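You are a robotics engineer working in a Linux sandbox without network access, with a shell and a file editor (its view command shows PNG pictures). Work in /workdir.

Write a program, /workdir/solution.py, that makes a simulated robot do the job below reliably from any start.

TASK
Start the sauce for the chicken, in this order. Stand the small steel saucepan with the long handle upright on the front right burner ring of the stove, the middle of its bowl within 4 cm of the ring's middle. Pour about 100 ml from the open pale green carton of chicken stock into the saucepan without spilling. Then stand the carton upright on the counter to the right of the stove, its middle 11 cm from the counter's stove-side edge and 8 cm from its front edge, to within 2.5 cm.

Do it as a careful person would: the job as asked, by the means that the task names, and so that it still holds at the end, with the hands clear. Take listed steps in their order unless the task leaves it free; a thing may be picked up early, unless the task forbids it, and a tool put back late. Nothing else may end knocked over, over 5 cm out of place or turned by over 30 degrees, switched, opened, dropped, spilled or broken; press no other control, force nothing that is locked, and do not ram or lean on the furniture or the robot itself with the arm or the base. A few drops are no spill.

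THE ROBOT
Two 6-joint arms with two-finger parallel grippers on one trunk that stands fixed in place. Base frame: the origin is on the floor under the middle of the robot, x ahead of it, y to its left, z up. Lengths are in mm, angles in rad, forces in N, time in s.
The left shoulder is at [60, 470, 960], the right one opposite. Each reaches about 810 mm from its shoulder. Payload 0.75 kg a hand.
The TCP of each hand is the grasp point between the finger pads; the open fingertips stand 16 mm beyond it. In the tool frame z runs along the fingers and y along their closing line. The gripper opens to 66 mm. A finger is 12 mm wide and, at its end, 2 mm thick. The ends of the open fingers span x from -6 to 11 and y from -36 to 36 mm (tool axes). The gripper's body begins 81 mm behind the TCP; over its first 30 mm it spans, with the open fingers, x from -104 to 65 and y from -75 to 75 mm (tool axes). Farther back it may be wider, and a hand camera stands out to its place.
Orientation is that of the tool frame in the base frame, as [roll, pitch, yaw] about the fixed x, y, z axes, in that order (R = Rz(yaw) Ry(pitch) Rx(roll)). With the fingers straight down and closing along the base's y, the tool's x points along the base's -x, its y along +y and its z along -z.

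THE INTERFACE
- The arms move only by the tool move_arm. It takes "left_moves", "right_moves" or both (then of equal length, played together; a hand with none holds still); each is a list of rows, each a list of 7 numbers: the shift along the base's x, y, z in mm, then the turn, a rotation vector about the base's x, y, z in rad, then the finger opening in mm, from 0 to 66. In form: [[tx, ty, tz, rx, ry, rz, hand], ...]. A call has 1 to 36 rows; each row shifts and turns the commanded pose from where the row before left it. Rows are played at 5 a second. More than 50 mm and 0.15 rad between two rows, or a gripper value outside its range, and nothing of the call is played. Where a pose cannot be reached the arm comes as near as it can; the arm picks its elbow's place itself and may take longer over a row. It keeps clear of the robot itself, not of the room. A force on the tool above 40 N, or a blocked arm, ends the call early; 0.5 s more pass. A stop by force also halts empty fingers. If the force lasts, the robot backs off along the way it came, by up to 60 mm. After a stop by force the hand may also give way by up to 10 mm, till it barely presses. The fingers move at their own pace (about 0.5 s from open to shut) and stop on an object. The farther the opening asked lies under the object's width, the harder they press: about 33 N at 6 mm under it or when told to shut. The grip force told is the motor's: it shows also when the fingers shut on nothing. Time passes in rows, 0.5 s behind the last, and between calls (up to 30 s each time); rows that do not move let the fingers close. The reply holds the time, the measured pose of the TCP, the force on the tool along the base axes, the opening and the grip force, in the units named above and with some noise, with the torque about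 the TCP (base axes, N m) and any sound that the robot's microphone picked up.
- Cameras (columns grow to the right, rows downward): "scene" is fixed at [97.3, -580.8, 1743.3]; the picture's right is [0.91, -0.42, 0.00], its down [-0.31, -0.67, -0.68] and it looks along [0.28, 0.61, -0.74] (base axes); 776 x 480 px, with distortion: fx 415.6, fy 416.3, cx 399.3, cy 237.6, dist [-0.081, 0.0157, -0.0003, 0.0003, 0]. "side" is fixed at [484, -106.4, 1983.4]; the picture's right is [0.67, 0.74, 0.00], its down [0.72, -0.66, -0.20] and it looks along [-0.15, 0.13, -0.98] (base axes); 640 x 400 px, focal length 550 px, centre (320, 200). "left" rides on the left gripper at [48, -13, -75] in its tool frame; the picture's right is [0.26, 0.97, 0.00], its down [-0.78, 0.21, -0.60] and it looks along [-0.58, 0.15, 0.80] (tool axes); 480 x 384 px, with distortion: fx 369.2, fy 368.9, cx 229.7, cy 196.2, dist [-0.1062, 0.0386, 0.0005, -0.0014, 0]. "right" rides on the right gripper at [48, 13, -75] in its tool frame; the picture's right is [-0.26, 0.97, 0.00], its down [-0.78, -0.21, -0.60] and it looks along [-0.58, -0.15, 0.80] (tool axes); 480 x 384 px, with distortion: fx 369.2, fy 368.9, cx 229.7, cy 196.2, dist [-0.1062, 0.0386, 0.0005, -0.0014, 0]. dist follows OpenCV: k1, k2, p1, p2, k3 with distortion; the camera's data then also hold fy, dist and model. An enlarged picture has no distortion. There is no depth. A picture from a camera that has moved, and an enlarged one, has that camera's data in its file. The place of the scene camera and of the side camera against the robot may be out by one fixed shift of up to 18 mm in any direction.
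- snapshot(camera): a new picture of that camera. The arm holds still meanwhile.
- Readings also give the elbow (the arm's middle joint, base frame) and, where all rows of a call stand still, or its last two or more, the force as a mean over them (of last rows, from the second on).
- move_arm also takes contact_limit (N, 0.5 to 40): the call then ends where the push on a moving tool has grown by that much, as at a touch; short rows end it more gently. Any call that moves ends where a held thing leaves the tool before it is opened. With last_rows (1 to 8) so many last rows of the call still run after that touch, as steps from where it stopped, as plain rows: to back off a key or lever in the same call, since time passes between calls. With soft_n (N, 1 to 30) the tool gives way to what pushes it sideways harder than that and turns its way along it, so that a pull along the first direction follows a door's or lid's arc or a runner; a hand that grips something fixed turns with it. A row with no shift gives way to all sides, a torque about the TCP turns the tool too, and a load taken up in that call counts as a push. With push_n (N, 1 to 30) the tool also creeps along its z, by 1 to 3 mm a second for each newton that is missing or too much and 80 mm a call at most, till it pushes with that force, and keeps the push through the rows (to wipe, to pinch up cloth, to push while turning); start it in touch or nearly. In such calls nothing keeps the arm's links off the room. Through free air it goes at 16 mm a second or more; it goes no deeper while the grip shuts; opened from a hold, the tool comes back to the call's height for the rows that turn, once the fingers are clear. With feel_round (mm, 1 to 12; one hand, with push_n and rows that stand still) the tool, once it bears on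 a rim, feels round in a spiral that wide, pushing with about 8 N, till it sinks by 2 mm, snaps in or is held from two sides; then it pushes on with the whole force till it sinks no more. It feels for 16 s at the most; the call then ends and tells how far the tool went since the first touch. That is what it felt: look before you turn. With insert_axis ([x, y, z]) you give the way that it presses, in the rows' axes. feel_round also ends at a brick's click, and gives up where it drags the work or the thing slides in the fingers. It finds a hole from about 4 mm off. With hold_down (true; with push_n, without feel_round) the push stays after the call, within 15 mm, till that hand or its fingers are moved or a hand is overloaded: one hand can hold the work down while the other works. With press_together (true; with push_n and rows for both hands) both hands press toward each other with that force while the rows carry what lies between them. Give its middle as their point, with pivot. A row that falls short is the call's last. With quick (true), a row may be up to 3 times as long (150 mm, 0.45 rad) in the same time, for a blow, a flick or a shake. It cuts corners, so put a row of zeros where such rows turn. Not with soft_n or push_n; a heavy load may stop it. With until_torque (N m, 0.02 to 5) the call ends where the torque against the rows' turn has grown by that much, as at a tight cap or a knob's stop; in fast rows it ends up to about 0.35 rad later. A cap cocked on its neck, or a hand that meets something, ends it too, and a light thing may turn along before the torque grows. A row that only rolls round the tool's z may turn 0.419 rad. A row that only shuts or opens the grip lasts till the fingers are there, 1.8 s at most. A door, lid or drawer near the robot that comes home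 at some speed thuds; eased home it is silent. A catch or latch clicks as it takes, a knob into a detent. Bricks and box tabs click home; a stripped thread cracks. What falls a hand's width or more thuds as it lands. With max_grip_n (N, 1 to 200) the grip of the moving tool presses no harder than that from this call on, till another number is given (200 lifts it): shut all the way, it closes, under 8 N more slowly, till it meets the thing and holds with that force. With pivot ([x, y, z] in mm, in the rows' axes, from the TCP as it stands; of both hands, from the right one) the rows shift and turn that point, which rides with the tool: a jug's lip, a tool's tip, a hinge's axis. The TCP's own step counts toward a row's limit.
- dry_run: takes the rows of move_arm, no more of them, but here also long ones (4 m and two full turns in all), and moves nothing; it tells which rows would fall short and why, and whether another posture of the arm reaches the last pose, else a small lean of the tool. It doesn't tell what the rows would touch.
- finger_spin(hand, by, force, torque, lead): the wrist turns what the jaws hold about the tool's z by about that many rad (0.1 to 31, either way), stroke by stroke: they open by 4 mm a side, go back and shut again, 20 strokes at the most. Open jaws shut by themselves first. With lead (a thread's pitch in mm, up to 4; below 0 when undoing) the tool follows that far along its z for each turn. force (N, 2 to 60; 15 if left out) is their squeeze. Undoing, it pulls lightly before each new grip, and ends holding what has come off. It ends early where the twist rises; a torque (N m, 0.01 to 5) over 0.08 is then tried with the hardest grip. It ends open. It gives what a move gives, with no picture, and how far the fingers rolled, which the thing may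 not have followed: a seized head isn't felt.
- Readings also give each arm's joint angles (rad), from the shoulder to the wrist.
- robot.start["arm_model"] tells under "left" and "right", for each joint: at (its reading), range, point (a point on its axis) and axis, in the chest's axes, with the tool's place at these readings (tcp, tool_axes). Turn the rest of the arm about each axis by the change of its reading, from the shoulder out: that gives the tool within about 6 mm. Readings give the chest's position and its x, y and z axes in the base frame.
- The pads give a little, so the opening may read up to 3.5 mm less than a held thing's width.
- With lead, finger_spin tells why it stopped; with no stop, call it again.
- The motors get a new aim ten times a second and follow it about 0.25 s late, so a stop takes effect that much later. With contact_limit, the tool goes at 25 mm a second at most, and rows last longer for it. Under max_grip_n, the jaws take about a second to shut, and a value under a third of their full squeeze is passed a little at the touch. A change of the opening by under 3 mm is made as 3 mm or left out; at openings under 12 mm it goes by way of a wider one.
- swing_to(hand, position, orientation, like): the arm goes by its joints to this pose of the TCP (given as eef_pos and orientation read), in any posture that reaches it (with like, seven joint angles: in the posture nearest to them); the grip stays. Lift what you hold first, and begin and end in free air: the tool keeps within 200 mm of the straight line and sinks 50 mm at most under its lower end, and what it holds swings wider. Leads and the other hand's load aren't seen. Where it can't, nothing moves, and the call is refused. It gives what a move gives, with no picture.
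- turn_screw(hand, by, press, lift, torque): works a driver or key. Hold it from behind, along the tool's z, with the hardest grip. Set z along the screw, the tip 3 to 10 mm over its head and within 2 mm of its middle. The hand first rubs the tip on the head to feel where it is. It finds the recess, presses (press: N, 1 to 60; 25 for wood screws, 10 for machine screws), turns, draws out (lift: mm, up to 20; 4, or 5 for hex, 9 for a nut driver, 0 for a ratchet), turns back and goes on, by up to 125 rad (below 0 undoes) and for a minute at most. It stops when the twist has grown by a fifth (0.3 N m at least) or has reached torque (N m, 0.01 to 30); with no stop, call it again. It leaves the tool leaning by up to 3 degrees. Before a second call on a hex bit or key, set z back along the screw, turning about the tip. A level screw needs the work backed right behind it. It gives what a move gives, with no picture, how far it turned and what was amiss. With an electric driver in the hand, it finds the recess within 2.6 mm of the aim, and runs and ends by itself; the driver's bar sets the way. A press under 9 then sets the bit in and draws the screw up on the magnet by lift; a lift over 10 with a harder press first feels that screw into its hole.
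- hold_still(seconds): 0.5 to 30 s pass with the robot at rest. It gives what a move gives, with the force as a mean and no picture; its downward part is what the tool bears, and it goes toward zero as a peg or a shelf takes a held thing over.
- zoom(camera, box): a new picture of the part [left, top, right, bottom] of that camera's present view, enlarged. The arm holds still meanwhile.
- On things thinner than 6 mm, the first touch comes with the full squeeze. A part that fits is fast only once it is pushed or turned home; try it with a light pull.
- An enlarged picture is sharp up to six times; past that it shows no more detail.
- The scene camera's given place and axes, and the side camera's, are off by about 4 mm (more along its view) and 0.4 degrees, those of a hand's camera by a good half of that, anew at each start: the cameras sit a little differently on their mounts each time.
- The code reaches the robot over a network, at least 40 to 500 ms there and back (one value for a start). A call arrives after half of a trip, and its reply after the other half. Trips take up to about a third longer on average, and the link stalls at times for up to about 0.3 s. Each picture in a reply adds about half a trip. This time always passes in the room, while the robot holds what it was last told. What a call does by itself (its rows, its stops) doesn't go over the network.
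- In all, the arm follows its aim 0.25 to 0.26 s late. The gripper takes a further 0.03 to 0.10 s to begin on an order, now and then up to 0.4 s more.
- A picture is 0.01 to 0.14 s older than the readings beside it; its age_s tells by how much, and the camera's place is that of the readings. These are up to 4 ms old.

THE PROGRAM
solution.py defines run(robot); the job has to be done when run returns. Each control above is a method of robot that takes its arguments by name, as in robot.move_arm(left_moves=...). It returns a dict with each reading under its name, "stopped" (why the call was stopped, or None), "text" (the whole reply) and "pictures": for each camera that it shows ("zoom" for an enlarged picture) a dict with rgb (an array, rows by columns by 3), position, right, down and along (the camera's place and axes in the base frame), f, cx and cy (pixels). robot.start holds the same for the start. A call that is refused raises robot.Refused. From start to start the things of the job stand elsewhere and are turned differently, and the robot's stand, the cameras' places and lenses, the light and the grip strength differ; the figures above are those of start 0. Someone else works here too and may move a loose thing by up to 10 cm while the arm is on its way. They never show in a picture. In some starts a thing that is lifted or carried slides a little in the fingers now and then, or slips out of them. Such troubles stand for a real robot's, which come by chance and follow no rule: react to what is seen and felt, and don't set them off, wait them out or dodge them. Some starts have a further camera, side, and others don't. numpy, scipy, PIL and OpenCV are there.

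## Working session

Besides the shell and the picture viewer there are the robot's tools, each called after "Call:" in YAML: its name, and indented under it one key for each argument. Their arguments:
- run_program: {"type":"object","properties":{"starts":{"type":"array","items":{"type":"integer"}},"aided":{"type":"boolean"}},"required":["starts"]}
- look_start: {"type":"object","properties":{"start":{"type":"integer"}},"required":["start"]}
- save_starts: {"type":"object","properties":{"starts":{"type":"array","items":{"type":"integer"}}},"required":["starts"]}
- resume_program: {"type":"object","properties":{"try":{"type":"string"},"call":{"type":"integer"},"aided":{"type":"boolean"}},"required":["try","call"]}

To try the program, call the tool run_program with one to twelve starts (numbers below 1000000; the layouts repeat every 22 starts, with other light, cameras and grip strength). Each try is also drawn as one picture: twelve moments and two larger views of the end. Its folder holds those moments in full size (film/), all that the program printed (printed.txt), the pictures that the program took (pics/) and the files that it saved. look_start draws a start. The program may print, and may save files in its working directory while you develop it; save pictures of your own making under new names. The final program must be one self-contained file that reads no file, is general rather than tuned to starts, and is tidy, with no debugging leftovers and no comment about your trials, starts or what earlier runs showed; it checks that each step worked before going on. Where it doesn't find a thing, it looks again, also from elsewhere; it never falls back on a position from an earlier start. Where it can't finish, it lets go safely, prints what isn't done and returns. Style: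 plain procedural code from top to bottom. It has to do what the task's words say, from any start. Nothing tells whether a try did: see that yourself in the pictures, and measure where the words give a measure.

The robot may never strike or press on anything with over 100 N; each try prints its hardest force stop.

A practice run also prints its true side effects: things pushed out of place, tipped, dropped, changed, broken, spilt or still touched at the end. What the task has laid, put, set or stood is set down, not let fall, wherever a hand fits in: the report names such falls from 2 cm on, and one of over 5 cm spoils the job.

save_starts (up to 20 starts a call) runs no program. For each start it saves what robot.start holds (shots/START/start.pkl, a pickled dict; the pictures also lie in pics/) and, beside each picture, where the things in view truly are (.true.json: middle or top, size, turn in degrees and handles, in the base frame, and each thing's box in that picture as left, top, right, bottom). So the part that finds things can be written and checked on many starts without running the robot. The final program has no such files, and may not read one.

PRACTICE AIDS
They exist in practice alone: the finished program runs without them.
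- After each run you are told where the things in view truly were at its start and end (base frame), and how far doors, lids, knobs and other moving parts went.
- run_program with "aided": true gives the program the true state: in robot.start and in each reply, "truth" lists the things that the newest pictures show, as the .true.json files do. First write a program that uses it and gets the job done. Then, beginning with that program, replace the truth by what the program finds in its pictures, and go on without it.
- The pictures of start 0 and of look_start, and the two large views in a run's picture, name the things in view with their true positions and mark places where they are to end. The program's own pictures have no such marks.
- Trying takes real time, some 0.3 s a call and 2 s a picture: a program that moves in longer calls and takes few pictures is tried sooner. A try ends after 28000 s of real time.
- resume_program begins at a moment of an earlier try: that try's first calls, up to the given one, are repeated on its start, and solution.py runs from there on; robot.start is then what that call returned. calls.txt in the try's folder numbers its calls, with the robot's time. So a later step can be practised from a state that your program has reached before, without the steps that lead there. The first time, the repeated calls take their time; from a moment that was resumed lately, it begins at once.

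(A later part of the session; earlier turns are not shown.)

```bash
cd /workdir && ls && wc -l src/*.py && cat src/p7_pour.py
```

```text
__pycache__
dev
pics
runs
shots
solution.py
src
start0
  262 src/p1_core.py
  101 src/p2_motion.py
  272 src/p3_vision.py
  179 src/p4_plan.py
  144 src/p5_find.py
  172 src/p6_handle.py
  152 src/p7_pour.py
   71 src/p8_main.py
 1353 total
# ---------------------------------------------------------------- pouring

def capacity(tilt):
    """The ml that stay in the carton at a tilt."""
    heights = np.linspace(0, CAVITY[2], 100)
    surface = LIP_DEPTH * np.sin(tilt) + max(CAVITY[2] * np.cos(tilt), SPOUT_TOP * np.cos(tilt))
    depths = np.clip((surface - heights * np.cos(tilt)) / np.sin(tilt), 0, CAVITY[1])
    return depths.mean() * CAVITY[0] * CAVITY[2] / 1000


def look_into_pan(plan):
    """Bring the left camera over the pan, clear of the pouring; gives the rim's place."""
    balls = np.vstack([arm_balls("right", q) for q in plan["qs"][::2]])
    swept = np.array([(x, y, 0, 0, r, z - r, z + r) for x, y, z, r in balls])
    busy = [(np.eye(4), swept)] + [carton_blocks(place) for place in plan["ending"]]
    for aside, least in ((85, 0.62), (60, 0.55), (110, 0.48)):
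        headings = yaw_of(plan["ending"][0]) / DEG - aside + np.array([0, 20, -20, 40])
        q = plan_view("left", apply(state["pan"], Z * 45), headings, (54, 48, 60),
                      (350, 400, 460, 520), busy)
        if q is not None:
            travel("left", q)
            view = look("left")
            seen, share = locate(view, rim_outline, guess_of(state["pan"]), spread_in(view))
            if share > least and apart(pose_of(seen), state["pan"]) < 32:
                return seen
    raise Trouble("the left hand does not see the pan where it was")


def watch_pan(seen):
    """A close picture of the pan from the left hand, and the rim's place in it."""
    view = look("left", apply(pose_of(seen), np.vstack([arc(100, PAN_HEIGHT, 12), arc(90, 0, 12)])))
    guess, share = locate(view, rim_outline, seen, [3, 3, 2, 0, 0.01, 0.01, 0.005])
    moved = eye_in(view, guess) @ np.linalg.inv(eye_in(view, seen))
    if share < 0.4 or np.linalg.norm(moved[:3, 3]) > 18:
        raise Trouble("the pan is not where it was")
    return view, guess


def floor_tint(view, guess):
    """The yellowness at points of the pan's floor; not a number where the floor is hidden."""
    xs, ys = np.meshgrid(*[np.linspace(-FLOOR_RADIUS, FLOOR_RADIUS, 61)] * 2)
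    points = np.column_stack([xs.ravel(), ys.ravel(), np.full(xs.size, FLOOR_HEIGHT + 2)])
    eye = eye_in(view, guess)[:3, 3]
    at_rim = points + (eye - points) * (PAN_HEIGHT - points[:, 2:]) / (eye[2] - points[:, 2:])
    pixels = drawn(view, guess, points)[0]
    seen = ((np.hypot(*points.T[:2]) < FLOOR_RADIUS) & (np.hypot(*at_rim.T[:2]) < WALL_RADIUS - 4)
            & (sample(view["free"], pixels) > 0.99))
    if seen.mean() < 0.1:
        raise Trouble("the pan's floor is not to be seen")
    _, green, blue = np.log(sample(view["image"], pixels) + 15).T
    return np.where(seen, green - blue, np.nan).reshape(xs.shape)


def covered_share(seen, dry):
    """The share of the floor that is now clearly yellower than what it mirrored when dry."""
    tint = floor_tint(*watch_pan(seen))
    wet = np.clip(cv2.dilate(np.nan_to_num(dry), np.ones((5, 5))) + 0.2, 0.42, 0.54)
    return (tint > wet)[np.isfinite(tint)].mean()


def hold(seconds):
    """Let time pass with the carton held still: the aim is lowered as the soft arm creeps up."""
    until, rise = state["reading"]["t"] + seconds - 0.5, 0.8
    while state["reading"]["t"] < until:
        before = tool_now("right")[2, 3]
        play("right", [(-5 * rise * Z, np.zeros(3)), *np.zeros((6, 2, 3))])
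        rise = np.clip(tool_now("right")[2, 3] - before, 0, 1.2)


def tilt_on(spot, ml):
    """Tilt so much further that about so many ml leave the carton."""
    tilts = tilt_now() + np.linspace(0, 4 * DEG, 21)
    tilt = np.interp(ml, [capacity(tilts[0]) - capacity(t) for t in tilts], tilts)
    if tilt > 120 * DEG:
        raise Trouble("the carton is empty")
    carry([spot @ tilted_carton(tilt)], mm=8., rad=0.02)


def measure_fill(spot, seen):
    """Tilt in small steps until stock covers the pan's floor; gives how full the carton was.

    What has run out shows in how much of the floor is wet, both at once and after it has spread.
    """
    dry, fills = floor_tint(*watch_pan(seen)), []
    while True:
        tilt_on(spot, capacity(tilt_now()) / 18)
        hold(2)
        splash, kept = covered_share(seen, dry), capacity(tilt_now())
        if splash < 0.03:
            fills = []
            continue
        hold(20)
        pool = covered_share(seen, dry)
        state["poured"] = FLOOR_ML * (splash + pool) / 2
        fills.append(min(kept, capacity(tilt_now())) + state["poured"])
        if pool > POOLED:
            return np.mean(fills[-2:])


def note_poured():
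    """Reckon from the tilt what has left the carton; gives the ml that are still missing."""
    gone = state["fill"] - capacity(tilt_now())
    state["poured"] = max(state["poured"], gone)
    return WANTED_ML - gone


def pour(spot, seen):
    """Tilt in ever smaller steps until the wanted amount has left the carton.

    The reckoning starts anew if it runs ahead of the pool in the pan.
    """
    watch_pan(seen)
    carry([spot @ tilted_carton(tilt * DEG) for tilt in range(0, 45, 4)])
    if state["fill"] is None:
        state["fill"] = measure_fill(spot, seen)
    missing = note_poured()
    while missing > 6:
        tilt_on(spot, np.clip(missing / 2, 5, 24))
        hold(4 if missing > 25 else 12)
        if covered_share(seen, np.zeros((61, 61))) < POOLED and note_poured() < 30:
            state.update(fill=capacity(tilt_now()) + 20, poured=20)
        missing = note_poured()


def right_carton(spot):
    """Tilt the carton back along the way it came, and let its lip drip off over the pan."""
    for end, seconds in ((55 * DEG, 4), (0, 2)):
        if tilt_now() > end:
            tilts = np.arange(end, tilt_now(), 4 * DEG)[::-1]
            carry([spot @ tilted_carton(tilt) for tilt in tilts], mm=8., rad=0.04)
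            hold(seconds)


def pour_stock(plan):
    """Pour while the left hand watches the pan, then stand the carton in its place."""
    spot = plan["ending"][0] @ np.linalg.inv(tilted_carton(0))
    seen = look_into_pan(plan)
    take(plan)
    carry(plan["way"])
    try:
        pour(spot, seen)
    finally:
        if holding():
            right_carton(spot)
            onward = None
            if state["poured"] > ENOUGH_ML:
                onward = plan_carton_to_place([load_now()], [(0, [state["load"]["grip"]])], 100,
                                              joints_now("right"))
            carry(onward["way"] if onward else plan["way"][::-1], exactly=True)
    let_go()
```

```bash
cd /workdir && cat src/p1_core.py src/p2_motion.py src/p8_main.py
```

```text
"""Saucepan onto the front right ring, 100 ml of stock into it, carton onto the counter.

Lengths are in mm, angles in rad. Poses are 4 x 4 matrices in the robot's base frame.
"""
import itertools

import cv2
import numpy as np
from scipy.ndimage import gaussian_filter1d
from scipy.optimize import least_squares
from scipy.spatial.transform import Rotation

DEG = np.pi / 180
X, Y, Z = np.eye(3)

# The arm: link lengths, and the joint ranges from the shoulder to the wrist.
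SHOULDER = {"left": np.array([60., 470., 960.]), "right": np.array([60., -470., 960.])}
UPPER_ARM, FOREARM, HAND, ELBOW_BEND = 305.9, 300., 200., 0.196
JOINT_LOW = np.array([-3.05, -1.81, 0.30, -3.05, -1.83, -3.05])
JOINT_HIGH = np.array([3.05, 1.22, 3.10, 3.05, 2.19, 3.05])
OPEN = 66.

# Balls (x, y, z, radius) that cover the hand, in its tool frame.
FINGER_BALLS = np.array([(2, s * y, z, r) for s in (-1, 1)
                         for y, z, r in ((35, 9, 7), (42, -25, 13), (52, -60, 20))])
PALM_BALLS = np.array([(0, -55, -98, 21), (0, 55, -98, 21), (0, -28, -110, 27), (0, 28, -110, 27),
                       (50, -13, -85, 16), (50, 13, -85, 16), (-80, 0, -108, 30),
                       (-45, 0, -125, 22), (0, 0, -155, 40), (0, 0, -205, 48)])

# The saucepan: origin under the middle of its bowl, x along the handle.
PAN_RADIUS, PAN_HEIGHT, HANDLE_END, HANDLE_RADIUS = 77., 85., 243., 7.5
WALL_RADIUS, WALL_TOP = 71.6, 82.2
FLOOR_RADIUS, FLOOR_HEIGHT = 60., 5.8
FLOOR_ML, POOLED = 41., 0.7      # what just wets the whole floor; the share that counts as a pool
HANDLE_GRIP = 125.

# The carton: origin under its middle, x along its wide faces, which the fingers hold.
CARTON_HALF, CARTON_HEIGHT = np.array([45., 29.]), 165.
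SPOUT_TOP, SPOUT_RADIUS, SPOUT_OUTSIDE, SPOUT_FLANGE = 177., 11., 12.5, 16.
CAVITY, LIP_DEPTH = np.array([88., 56., 163.]), 20.5

# The stove: origin in the middle of the front right ring, x to the back, y to the left.
WORKTOP = 912.
RINGS = ((0, 0, 103.5), (0, 0, 62), (0, 367, 83.5), (0, 367, 49.5), (262, 386, 73.5),
         (262, 386, 43.5))
COUNTER_CORNER = np.array([-160., -200.])

# The job. Things are carried LIFT above the worktop, and gripped anew at their stages.
CARTON_PLACE = COUNTER_CORNER + (80, -110)
WANTED_ML, ENOUGH_ML = 100., 82.
LIFT = 27.
PAN_STAGE, CARTON_STAGE = np.array([-92., 185.]), COUNTER_CORNER + (60, -62)

# Room to keep clear of, round the stove: middle x, y, half sizes x, y, rounding, low, high.
WORKTOP_BLOCK = np.array([(200, 0, 375, 2000, 0, -900, 0)])
KEEP_OUT = np.array([
    (400, 180, 310, 390, 0, 388, 900),      # microwave
    (60, 30, 0, 0, 30, 440, 900),           # its handle
    (400, -340, 321, 130, 0, 0, 325),       # espresso machine
    (77, -356, 0, 0, 67, 185, 337),         # its head
    (42, -366, 0, 12, 34, 0, 130),          # its jug
    (100, -349, 0, 10, 108, 0, 45),         # its tray
    (267, -10, 0, 40, 105, 0, 150),         # back right ring
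    (200, 195, 0, 0, 60, 0, 390),           # utensil rest
    (-110, -150, 0, 0, 16, 0, 11),          # the carton's cap
    (0, -950, 260, 520, 0, 0, 45),          # things on the right counter
    (300, -950, 270, 460, 0, 0, 260),
    (300, 900, 380, 300, 0, 0, 70),         # things on the left counter
    (400, 900, 300, 300, 0, 0, 400)])

state = {}


class Trouble(Exception):
    """A step did not work."""


# ---------------------------------------------------------------- geometry

def unit(v):
    v = np.asarray(v, float)
    return v / np.maximum(np.linalg.norm(v, axis=-1, keepdims=True), 1e-9)


def wrap(angle):
    return (angle + np.pi) % (2 * np.pi) - np.pi


def pose(place=(0, 0, 0), turn=(0, 0, 0)):
    """The pose with this origin and this rotation vector."""
    result = np.eye(4)
    result[:3, :3] = cv2.Rodrigues(np.array(turn, float))[0]
    result[:3, 3] = place
    return result


def turn(vector):
    return pose(turn=vector)


def standing(x, y, yaw, z=WORKTOP):
    return pose((x, y, z), Z * yaw)


def on_stove(place, yaw=0.):
    """An upright pose given in the stove's frame."""
    return state["stove"] @ standing(*place, yaw, 0)


def apart(a, b):
    return np.linalg.norm(a[:2, 3] - b[:2, 3])


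def yaw_of(where):
    return np.arctan2(where[1, 0], where[0, 0])


def apply(where, points):
    return np.asarray(points, float) @ where[:3, :3].T + where[:3, 3]


def step_between(a, b):
    """Shift and rotation vector, along the base axes, that lead from pose a to pose b."""
    return b[:3, 3] - a[:3, 3], Rotation.from_matrix(b[:3, :3] @ a[:3, :3].T).as_rotvec()


def stepped(where, shift, spin):
    return pose(where[:3, 3] + shift, spin) @ pose(-where[:3, 3]) @ where


def line_of_poses(a, b, mm=25., rad=0.1):
    """Evenly spaced poses after a, up to b."""
    shift, spin = step_between(a, b)
    n = int(np.ceil(max(np.linalg.norm(shift) / mm, np.linalg.norm(spin) / rad, 1e-3)))
    return [stepped(a, shift * k / n, spin * k / n) for k in range(1, n + 1)]


def through(poses, mm=25., rad=0.1):
    return [p for a, b in zip(poses, poses[1:]) for p in line_of_poses(a, b, mm, rad)]


# ---------------------------------------------------------------- reach and clearance

def tool_pose(hand, q):
    return (pose(SHOULDER[hand], Z * q[0]) @ turn(Y * (q[1] + ELBOW_BEND))
            @ pose(Z * UPPER_ARM, Y * (q[2] - ELBOW_BEND)) @ pose(Z * FOREARM, Z * q[3])
            @ turn(Y * q[4]) @ pose(Z * HAND, Z * q[5]))


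def joints_for(hand, tool, near=None):
    """Joint angles for a tool pose, on the wrist's branch nearest to `near`; None out of reach."""
    wrist = tool[:3, 3] - HAND * tool[:3, 2] - SHOULDER[hand]
    d = np.linalg.norm(wrist)
    if not 130 < d < UPPER_ARM + FOREARM - 2:
        return None
    heading, lean = np.arctan2(wrist[1], wrist[0]), np.arccos(wrist[2] / d)
    upper = lean - np.arccos((UPPER_ARM ** 2 + d * d - FOREARM ** 2) / (2 * UPPER_ARM * d))
    fore = lean + np.arccos((FOREARM ** 2 + d * d - UPPER_ARM ** 2) / (2 * FOREARM * d))
    m = (turn(Z * heading) @ turn(Y * fore))[:3, :3].T @ tool[:3, :3]
    q = np.array([heading, upper - ELBOW_BEND, fore - upper + ELBOW_BEND,
                  np.arctan2(m[1, 2], m[0, 2]), np.arccos(np.clip(m[2, 2], -1, 1)),
                  np.arctan2(m[2, 1], -m[2, 0])])
    if near is not None:
        flipped = q * [1, 1, 1, 1, -1, 1] + [0, 0, 0, np.pi, 0, np.pi]
        q = near + min(wrap(q - near), wrap(flipped - near), key=lambda v: v @ v)
    return q if (q > JOINT_LOW).all() and (q < JOINT_HIGH).all() else None


def joints_along(hand, path, q=None):
    """Joint angles along a path; None if it leaves the reach or whirls the wrist round."""
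    result = []
    for tool in path:
        after = joints_for(hand, tool, q)
        if after is None or (q is not None and np.abs(after - q).max() > 0.6):
            return None
        result.append(after)
        q = after
    return np.array(result)


def ease(qs):
    """How far (rad) postures stay from the joints' ends, the full stretch and a straight wrist."""
    return min((qs - JOINT_LOW).min(), (JOINT_HIGH - qs).min(), np.abs(qs[:, 4]).min())


def placed_balls(where, balls):
    return np.column_stack([apply(where, balls[:, :3]), balls[:, 3]])


def arm_balls(hand, q):
    tool = tool_pose(hand, q)
    elbow = apply(pose(SHOULDER[hand], Z * q[0]) @ turn(Y * (q[1] + ELBOW_BEND)), Z * UPPER_ARM)
    forearm = np.linspace(apply(tool, -Z * HAND), elbow, 6)[1:]
    return np.vstack([placed_balls(tool, PALM_BALLS), placed_balls(tool, FINGER_BALLS),
                      np.column_stack([forearm, np.full(5, 42)])])


def handle_height(along):
    return 85. + (along - 182.) * 0.13


def handle_balls():
    return np.array([(r, 0, handle_height(r), 10) for r in np.linspace(90, HANDLE_END - 5, 8)])


def pan_balls():
    bowl = [(42 * np.cos(a), 42 * np.sin(a), 42, 36) for a in np.arange(8) * np.pi / 4]
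    return np.vstack([bowl, handle_balls()])


def carton_balls():
    body = [(x, y, z, 14) for x in (-34, 0, 34) for y in (-18, 18) for z in np.linspace(11, 154, 6)]
    return np.array(body + [(0, 0, SPOUT_TOP - 10, 15)])


def pan_blocks(pan):
    handle = [(x, 0, 0, 0, 12, z - 12, z + 10) for x, _, z, _ in handle_balls()]
    return pan, np.array([(0, 0, 0, 0, PAN_RADIUS, 0, PAN_HEIGHT)] + handle)


def carton_blocks(carton):
    return carton, np.array([(0, 0, *CARTON_HALF, 0, 0, CARTON_HEIGHT),
                             (0, 0, 0, 0, 14, 0, SPOUT_TOP)])


def surroundings(but=(), worktop=True):
    """The obstacles; whatever has not been found is taken to be anywhere."""
    feet = [(x, y, 0, 0, 85, 800, 1000) for x, y, _ in SHOULDER.values()]
    obstacles = [(np.eye(4), np.array(feet + [(-100, 0, 290, 650, 0, 0, 845)]))]
    if state["stove"] is None:
        return obstacles + [(np.eye(4), np.array([(800, 0, 500, 2000, 0, 0, 2000)]))]
    obstacles.append((state["stove"], np.vstack([KEEP_OUT] + [WORKTOP_BLOCK] * worktop)))
    for name, blocks in (("pan", pan_blocks), ("carton", carton_blocks)):
        if state[name] is None:
            obstacles.append((state["stove"], WORKTOP_BLOCK + (0, 0, 0, 0, 0, 0, SPOUT_TOP)))
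        elif name not in but:
            obstacles.append(blocks(state[name]))
    return obstacles


def clearance(balls, obstacles):
    """The least gap between balls and obstacles, each of which is a pose and its blocks."""
    least = np.inf
    for where, blocks in obstacles:
        p = apply(np.linalg.inv(where), balls[:, :3])[:, None]
        d = np.abs(p[..., :2] - blocks[:, :2]) - blocks[:, 2:4]
        flat = np.linalg.norm(np.maximum(d, 0), axis=-1) + np.minimum(d.max(-1), 0) - blocks[:, 4]
        high = np.maximum(blocks[:, 5] - p[..., 2], p[..., 2] - blocks[:, 6])
        gap = (np.hypot(np.maximum(flat, 0), np.maximum(high, 0))
               + np.minimum(np.maximum(flat, high), 0))
        least = min(least, (gap - balls[:, 3:]).min())
    return least


def arm_clearance(hand, qs, obstacles):
    return clearance(np.vstack([arm_balls(hand, q) for q in qs]), obstacles)


def load_clearance(places, balls, obstacles):
    return clearance(np.vstack([placed_balls(p, balls) for p in places]), obstacles)


# ---------------------------------------------------------------- moving

def tool_now(hand):
    reading = state["reading"]
    spin = Rotation.from_euler("xyz", reading[hand + "_orientation"]).as_rotvec()
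    return pose(reading[hand + "_eef_pos"], spin)


def joints_now(hand):
    q = np.delete(np.array(state["reading"][hand + "_joint angles"], float), 2)
    return q * [-1, 1, 1, -1, 1, -1] if hand == "left" else q


def opening_now(hand):
    return state["reading"][hand + "_gripper_width"]


def play(hand, steps):
    """Play (shift, turn) steps; False if the robot stopped before their end."""
    rows = [[*map(float, shift), *map(float, spin), state["grip"][hand]] for shift, spin in steps]
    for first in range(0, len(rows), 36):
        state["reading"] = state["robot"].move_arm(**{hand + "_moves": rows[first:first + 36]})
        if state["reading"]["stopped"]:
            return False
    return True


def move(hand, poses, mm=25., rad=0.1):
    """Go in straight lines through the poses; False if the robot stopped on the way.

    With a stretched elbow or a straight wrist the joints' friction alone can stop the arm, which
    therefore goes on more slowly.
    """
    for pace in (1, 0.3, 0.15):
        path = [tool_now(hand)]
        path += through(path + poses, pace * mm, pace * rad)
        if play(hand, [step_between(a, b) for a, b in zip(path, path[1:])]):
            return True
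        if joints_now(hand)[2] > 1.4 and abs(joints_now(hand)[4]) > 0.5:
            break
        steps = np.linalg.norm([step_between(tool_now(hand), p) for p in poses], axis=-1)
        poses = poses[np.argmin(steps @ (1, HAND)):]
    return False


def follow(hand, tool, mm, rad):
    """Go straight to a pose in short calls; each makes up for the lag of the one before."""
    path = line_of_poses(tool_now(hand), tool, mm, rad)
    return all(move(hand, path[k:k + 4], 1.5 * mm, 1.5 * rad) for k in range(0, len(path), 4))


def settle(hand, tool, within=1.5, tries=3):
    """Take out what the soft joints lag behind a pose."""
    for _ in range(tries):
        shift, spin = step_between(tool_now(hand), tool)
        miss = np.linalg.norm(shift)
        if (miss < within and np.linalg.norm(spin) < 0.008) or miss > 30:
            break
        spin *= min(1, 0.1 / max(np.linalg.norm(spin), 1e-6))
        play(hand, [(0.7 * shift, 0.7 * spin), (np.zeros(3), np.zeros(3))])


def set_grip(hand, opening):
    state["grip"][hand] = float(opening)
    play(hand, np.zeros((3, 2, 3)))
    return opening_now(hand)


def home_joints(heading=0., roll=0.):
    return np.array([heading, -0.85, 2.0, 0., 1.9, roll])


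def travel(hand, goal):
    """Take the empty hand to the posture `goal` through free air, drawing back first if need be."""
    start, obstacles = joints_now(hand), surroundings()
    risen = [joints_for(hand, pose(Z * 60) @ tool_pose(hand, q), q) for q in (start, goal)]
    leaving = [[]] + [[q] for q in (risen[0], home_joints(start[0], start[5])) if q is not None]
    coming = [[]] + [[q] for q in (risen[1], home_joints(goal[0], goal[5])) if q is not None]
    best = None
    for first, last in itertools.product(leaving, coming):
        stops = [start] + first + last + [goal]
        qs = np.vstack([np.linspace(a, b, int(np.abs(b - a).max() / 0.06) + 2)[1:]
                        for a, b in zip(stops, stops[1:])])
        gaps = np.array([clearance(arm_balls(hand, q), obstacles) for q in qs])
        merit = min(gaps.min(), 40) - 0.05 * np.maximum(40 - gaps, 0).sum() - 0.05 * len(qs)
        if best is None or merit > best[0]:
            best = merit, qs, gaps
    _, qs, gaps = best
    if gaps.min() < min(0, gaps[0] - 3):
        raise Trouble(f"there is no free way for the {hand} hand")
    if not move(hand, [tool_pose(hand, q) for q in qs[::-2][::-1]], mm=48., rad=0.14):
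        raise Trouble(f"the {hand} hand met something on its way")
    settle(hand, tool_pose(hand, goal), within=6., tries=1)


def draw_back():
    for hand in SHOULDER:
        if np.abs(joints_now(hand) - home_joints()).max() > 0.15:
            travel(hand, home_joints())


# ---------------------------------------------------------------- the job

def begin(robot):
    pictures = robot.start["pictures"]
    state.clear()
    state.update(robot=robot, reading=robot.start, stove=None, pan=None, carton=None, load=None,
                 fill=None, poured=0., troubles=0, moves=dict(pan=0, carton=0),
                 grip=dict.fromkeys(SHOULDER, OPEN), rise=dict.fromkeys(SHOULDER, 0),
                 correction={camera: np.eye(4) for camera in pictures})
    state["mount"] = {hand: np.linalg.inv(tool_now(hand)) @ camera_pose(pictures[hand])
                      for hand in SHOULDER}


def steps_left():
    """What is still to do, by the latest look; a second go and a filled pan get more leeway."""
    def placed(name, place, strict, lenient):
        settled = state["moves"][name] > 1 or (name == "pan" and state["poured"])
        within = lenient if settled else strict
        return state[name] is not None and apart(state[name], on_stove(place)) < within

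    done = {"stand the pan on the ring": placed("pan", (0, 0), 26, 32),
            "pour the stock": state["poured"] > ENOUGH_ML,
            "stand the carton in its place": placed("carton", CARTON_PLACE, 14, 18)}
    return [step for step in done if not done[step]]


def look_round():
    draw_back()
    if state["stove"] is None:
        find("stove")
        take_bearings()
    for name in ("pan", "carton"):
        find(name)
        draw_back()


def do_step(step):
    goals = pouring_goals(state["pan"])
    if step == "stand the pan on the ring" or (step == "pour the stock" and not goals):
        shift_thing(plan_pan_to_ring(), "the pan to the ring")
        state["moves"]["pan"] += 1
    elif step == "pour the stock":
        plan = plan_pouring(state["carton"], goals)
        if plan and (plan["cost"] < 3 or apart(state["carton"], on_stove(CARTON_STAGE)) < 25):
            pour_stock(plan)
            state["moves"]["carton"] = 1
        else:
            shift_thing(plan_carton_to_stage(goals), "the carton for pouring")
    else:
        plan = plan_carton_to_place(both_ways_round(state["carton"]), carton_approaches(), 55)
        shift_thing(plan, "the carton to its place")
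        state["moves"]["carton"] += 1


def run(robot):
    begin(robot)
    calibrate_right_camera()
    for _ in range(24):
        try:
            look_round()
            if not steps_left():
                print(f"Done: about {state['poured']:.0f} ml are in the pan.")
                return
            do_step(steps_left()[0])
        except (Trouble, robot.Refused) as trouble:
            print(f"Trouble: {trouble}.")
            let_go()
            state["troubles"] += 1
            if state["troubles"] == 14:
                break
    print("Not done:", "; ".join(steps_left()))
```

```bash
cd /workdir && cat dev/shim.py && cat dev/mk.sh && cat dev/t61.py && cat dev/t71.py
```

```text
import copy, pickle, traceback, sys
cv2.setNumThreads(1)
np.set_printoptions(precision=1, suppress=True, linewidth=200)
LOG=[]; NOTE=[]
def note(*a): NOTE.append(' '.join(map(str,(state['robot'].n,)+a))); open('notes.txt','w').write('\n'.join(NOTE)+'\n')
class Spy:
    def __init__(s,r): s.r=r; s.start=r.start; s.Refused=r.Refused; s.truth={}; s.keep(r.start); s.n=0
    def keep(s,x):
        for t in x.get('truth') or []: s.truth[t['name']]=t
    def __getattr__(s,k):
        def f(**kw):
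            x=getattr(s.r,k)(**kw); s.keep(x); s.n+=1
            if x.get('stopped'): note('STOP',x['stopped'])
            extra=[l for l in x['text'].split('\n') if not l.startswith(('left','right','chest','t:','taken','truth')) and 'times' not in l and 'stops so far' not in l and 'stopped in' not in l]
            if extra: note('TEXT',extra)
            y=dict(x); y.pop('truth',0); y['pictures']={a:dict(b,rgb=cv2.imencode('.jpg',b['rgb'],[1,96])[1]) for a,b in (x.get('pictures') or {}).items()}
            LOG.append(dict(n=s.n,call=k,kw=kw,reply=y,true={a:true_pose(a) for a in ('stove','pan','carton')} if y['pictures'] else None,tag=sys._getframe(2).f_code.co_name,reading=state.get('reading') and {a:b for a,b in state['reading'].items() if a not in('pictures','truth','text')},
                            st={a:copy.deepcopy(state[a]) for a in ('stove','pan','carton','mount','correction','load','poured','fill') if a in state}))
            return x
        return f
def true_pose(name):
    t=state['robot'].truth.get({'stove':'front right burner','pan':'small saucepan','carton':'stock carton'}[name])
    if t is None: return None
    if name=='stove': return standing(*t['top'][:2],0)
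    y=t['yaw']*DEG
    if name=='pan': return standing(t['centre'][0]-84*np.cos(y),t['centre'][1]-84*np.sin(y),y)
    return standing(*t['centre'][:2],y+np.pi,912)
_locate=locate
def locate(view,outline,expected,spread):
    g,sh=_locate(view,outline,expected,spread); o=outline.__name__[:-8]
    T=true_pose({'ring':'stove','rim':'pan'}.get(o,o)) if o not in ('finger','top') else None
    d=g[:3] if T is None else g[:3]-T[:3,3]; a=g[3] if T is None else wrap(2*(g[3]-yaw_of(T)))/2
    if sys._getframe(1).f_code.co_name!='slide_seen': note('  ',sys._getframe(1).f_code.co_name,view['camera'],o,'at' if T is None else 'err',d,f'{a/DEG:.1f}',g[4:]/DEG,f'sh {sh:.2f}')
    if LOG: LOG[-1].setdefault('fits',[]).append((o,g,sh,expected))
    return g,sh
_take=take
def take(plan):
    note('TAKE',plan['name'],plan['hand'],'cost %.1f'%plan['cost'],plan['approach'][-1][:3,2],plan['approach'][0][:3,3],plan['approach'][0][:3,2],'to yaw %.0f'%(yaw_of(plan['ending'][0])/DEG))
    _take(plan); note('  held',state['load']['grip'][:3,3],opening_now(plan['hand']),'bias',state['load']['bias'][:2,3])
_set_down=set_down
def set_down():
    a=load_now()[:3,3]; _set_down(); note('  down from',a-state['stove'][:3,3],'to',load_now()[:3,3]-state['stove'][:3,3],'tilt %.1f'%(tilt_now()/DEG))
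_find=find
def find(name):
    _find(name); T=true_pose(name); S=true_pose('stove')
    if name!='stove': note('FOUND',name,state[name][:2,3]-state['stove'][:2,3],'%.0f'%(yaw_of(state[name])/DEG),'' if T is None or S is None else f'true {T[:2,3]-S[:2,3]}')
def marked(f):
    def g(camera,guess):
        r=f(camera,guess); NOTE[-1]+=f' mark {r[2]:.2f}'
        if len(NOTE)>1 and 'fit_pan' in NOTE[-2] and ' rim ' in NOTE[-2]: NOTE.pop(-2)
        return r
    return g
fit_pan,fit_carton,fit_stove=map(marked,(fit_pan,fit_carton,fit_stove))
_bear=take_bearings
def take_bearings():
    _bear(); S=true_pose('stove'); note('STOVE',state['stove'][:2,3],'' if S is None else S[:2,3])
def stock_level(view, guess):
    eye, heights = eye_in(view, guess)[:3, 3], np.arange(4, 26, 0.2)
    wall = np.array([arc(70.5, z, 160, np.arctan2(-eye[1], -eye[0]), 0.8) for z in heights])
    colours = sample(view["image"], drawn(view, guess, wall.reshape(-1, 3))[0]).reshape(*wall.shape)
    light, tint = np.log(colours[..., 1] + 10), (colours[..., 1] - colours[..., 2]) / (colours.sum(-1) + 150)
    dip = np.minimum(light[:-14], light[14:]) - light[7:-7]
    drop = (tint[:-14] - tint[14:]) * (tint[:-14] > 0.11)
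    score = gaussian_filter1d((np.clip(dip / 0.06, 0, 1) + np.clip(drop / 0.2, 0, 1)).mean(1), 2)
    return heights[7:-7][score.argmax()], score.max()
_floor=floor_tint
def floor_tint(view,guess):
    t=_floor(view,guess); state.setdefault('dry0',t)
    z,sc=stock_level(view,guess); NOTE.pop()
    if len(NOTE)>1 and NOTE[-1].count(" cov 0.00") and NOTE[-2].count(' cov 0.00'): NOTE.pop()
    note(f"   t{state['reading']['t']:.0f} tilt {tilt_now()/DEG:.2f} cap {capacity(tilt_now()):.0f} cov {(t>np.clip(cv2.dilate(np.nan_to_num(state['dry0']),np.ones((5,5)))+0.2,0.42,0.54))[np.isfinite(t)].mean():.2f} lvl {z:.1f} {sc:.2f} rim {LOG[-1]['fits'][-1][2]:.2f} prev {state['poured']:.0f} lip",apply(load_now(),(0,11,177))-state['pan'][:3,3])
    return t
_rc=right_carton
def right_carton(spot):
    _rc(spot)
    try:
        g=[e for e in LOG if e.get('fits') and e['fits'][-1][0]=='rim'][-1]['fits'][-1][1]; hold(2); v,g=watch_pan(g); NOTE.pop(); note('AUDIT level %.1f %.2f'%stock_level(v,g),'est %.0f fill %s'%(state['poured'],state['fill']))
    except Exception as e: note('AUDIT',e)
_cg=check_grip
def check_grip():
    L=state['load']; a=L['slid']
    try: _cg()
    finally:
        if L['slid']!=a: note('  SLID %.1f at tilt %.0f'%(L['slid'],tilt_now()/DEG))
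_ss=slide_seen
def slide_seen(view):
    r=_ss(view)
    if r is None and state['load']['marks'] is not None: note('  NO MATCH')
    return r
_to=tilt_on
def tilt_on(spot,ml):
    if state['fill']:
        if 'watch_pan' in NOTE[-1]: NOTE.pop()
        note('   tilt %.2f gone %.0f step %.0f'%(tilt_now()/DEG,state['fill']-capacity(tilt_now()),ml))
    _to(spot,ml)
_print=print
def print(*a): note('PRINT',*a); _print(*a)
_run=run
def run(robot):
    spy=Spy(robot)
    try: _run(spy)
    finally:
        pickle.dump(dict(start=robot.start,log=LOG),open('log.pkl','wb')); open('notes.txt','w').write('\n'.join(NOTE)+'\n')
#!/bin/bash
# usage: mk.sh [experiment.py]   (with the dev logger)
cd /workdir; cat src/p[1-8]*.py "$@" dev/shim.py > solution.py; python3 -m py_compile solution.py
# last left zoom of runs, with level marks at 9,12.2,15 mm on the far wall
exec(open('/workdir/dev/lib.py').read())
import os
ims=[]
for nm in sys.argv[1:]:
  for d in sorted(glob.glob(f'/workdir/runs/{nm}*')):
    R=pickle.load(open(d+'/log.pkl','rb'))
    if 'left' not in (R['start'].get('pictures') or {}): R['start']=loadr('020_start85')['start']
    xs=[x for x in R['log'] if x['call']=='zoom' and x['kw']['camera']=='left' and x.get('fits') and x['fits'][-1][0]=='rim']
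    if not xs: continue
    x=xs[-1]; v=view_of(R,x); g=x['fits'][-1][1]; eye=eye_in(v,g)[:3,3]
    hs=np.arange(0,30,0.1)[::-1]
    wall=np.array([arc(70.5,z,420,np.arctan2(-eye[1],-eye[0]),0.9) for z in hs])
    im=sample(v['image'],drawn(v,g,wall.reshape(-1,3))[0]).reshape(*wall.shape)
    im=np.ascontiguousarray(np.clip((im-im.mean((0,1)))*2.5+(150,130,90),0,255).astype(np.uint8)[...,::-1])
    for z,t in ((5.8,'0'),(10.6,'75'),(12.2,'100'),(13.8,'125')):
        y=int((29.9-z)*10); cv2.line(im,(0,y),(14,y),(0,0,255),1); cv2.line(im,(405,y),(420,y),(0,0,255),1); cv2.putText(im,t,(16,y+4),0,.4,(0,0,255))
    cv2.putText(im,os.path.basename(d),(3,16),0,.6,(255,0,0),2); ims.append(im)
mont(ims,'/workdir/dev/m1.png',4)
import glob,re,os
for d in sorted(glob.glob('/workdir/runs/02[3-9]_*')):
    s=open(d+'/notes.txt').read(); a=re.findall(r'AUDIT level ([\d.]+) ([\d.]+) est (\d+) fill ([\d.]+)',s)
    if len(a)!=1: continue
    lvl,sc,est,fill=map(float,a[0])
    obs=[tuple(map(float,m)) for m in re.findall(r't(\d+) tilt ([\d.]+) cap (\d+) cov ([\d.]+) lvl ([\d.]+) ([\d.]+)',s)]
    out=[]; g=0
    for p,o in zip(obs,obs[1:]):
        g=max(g,fill-o[2]); true=(lvl-5.8)*15.5-(est-g)
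        if g>55: out.append(f"{o[0]-p[0]:2.0f}s g{g:.0f} e{(o[4]-5.8)*15.5-true:+.0f} s{o[5]*100:.0f}")
    print(d[-3:],f'{(lvl-5.8)*15.5-est:+.0f}',' | '.join(out))
```

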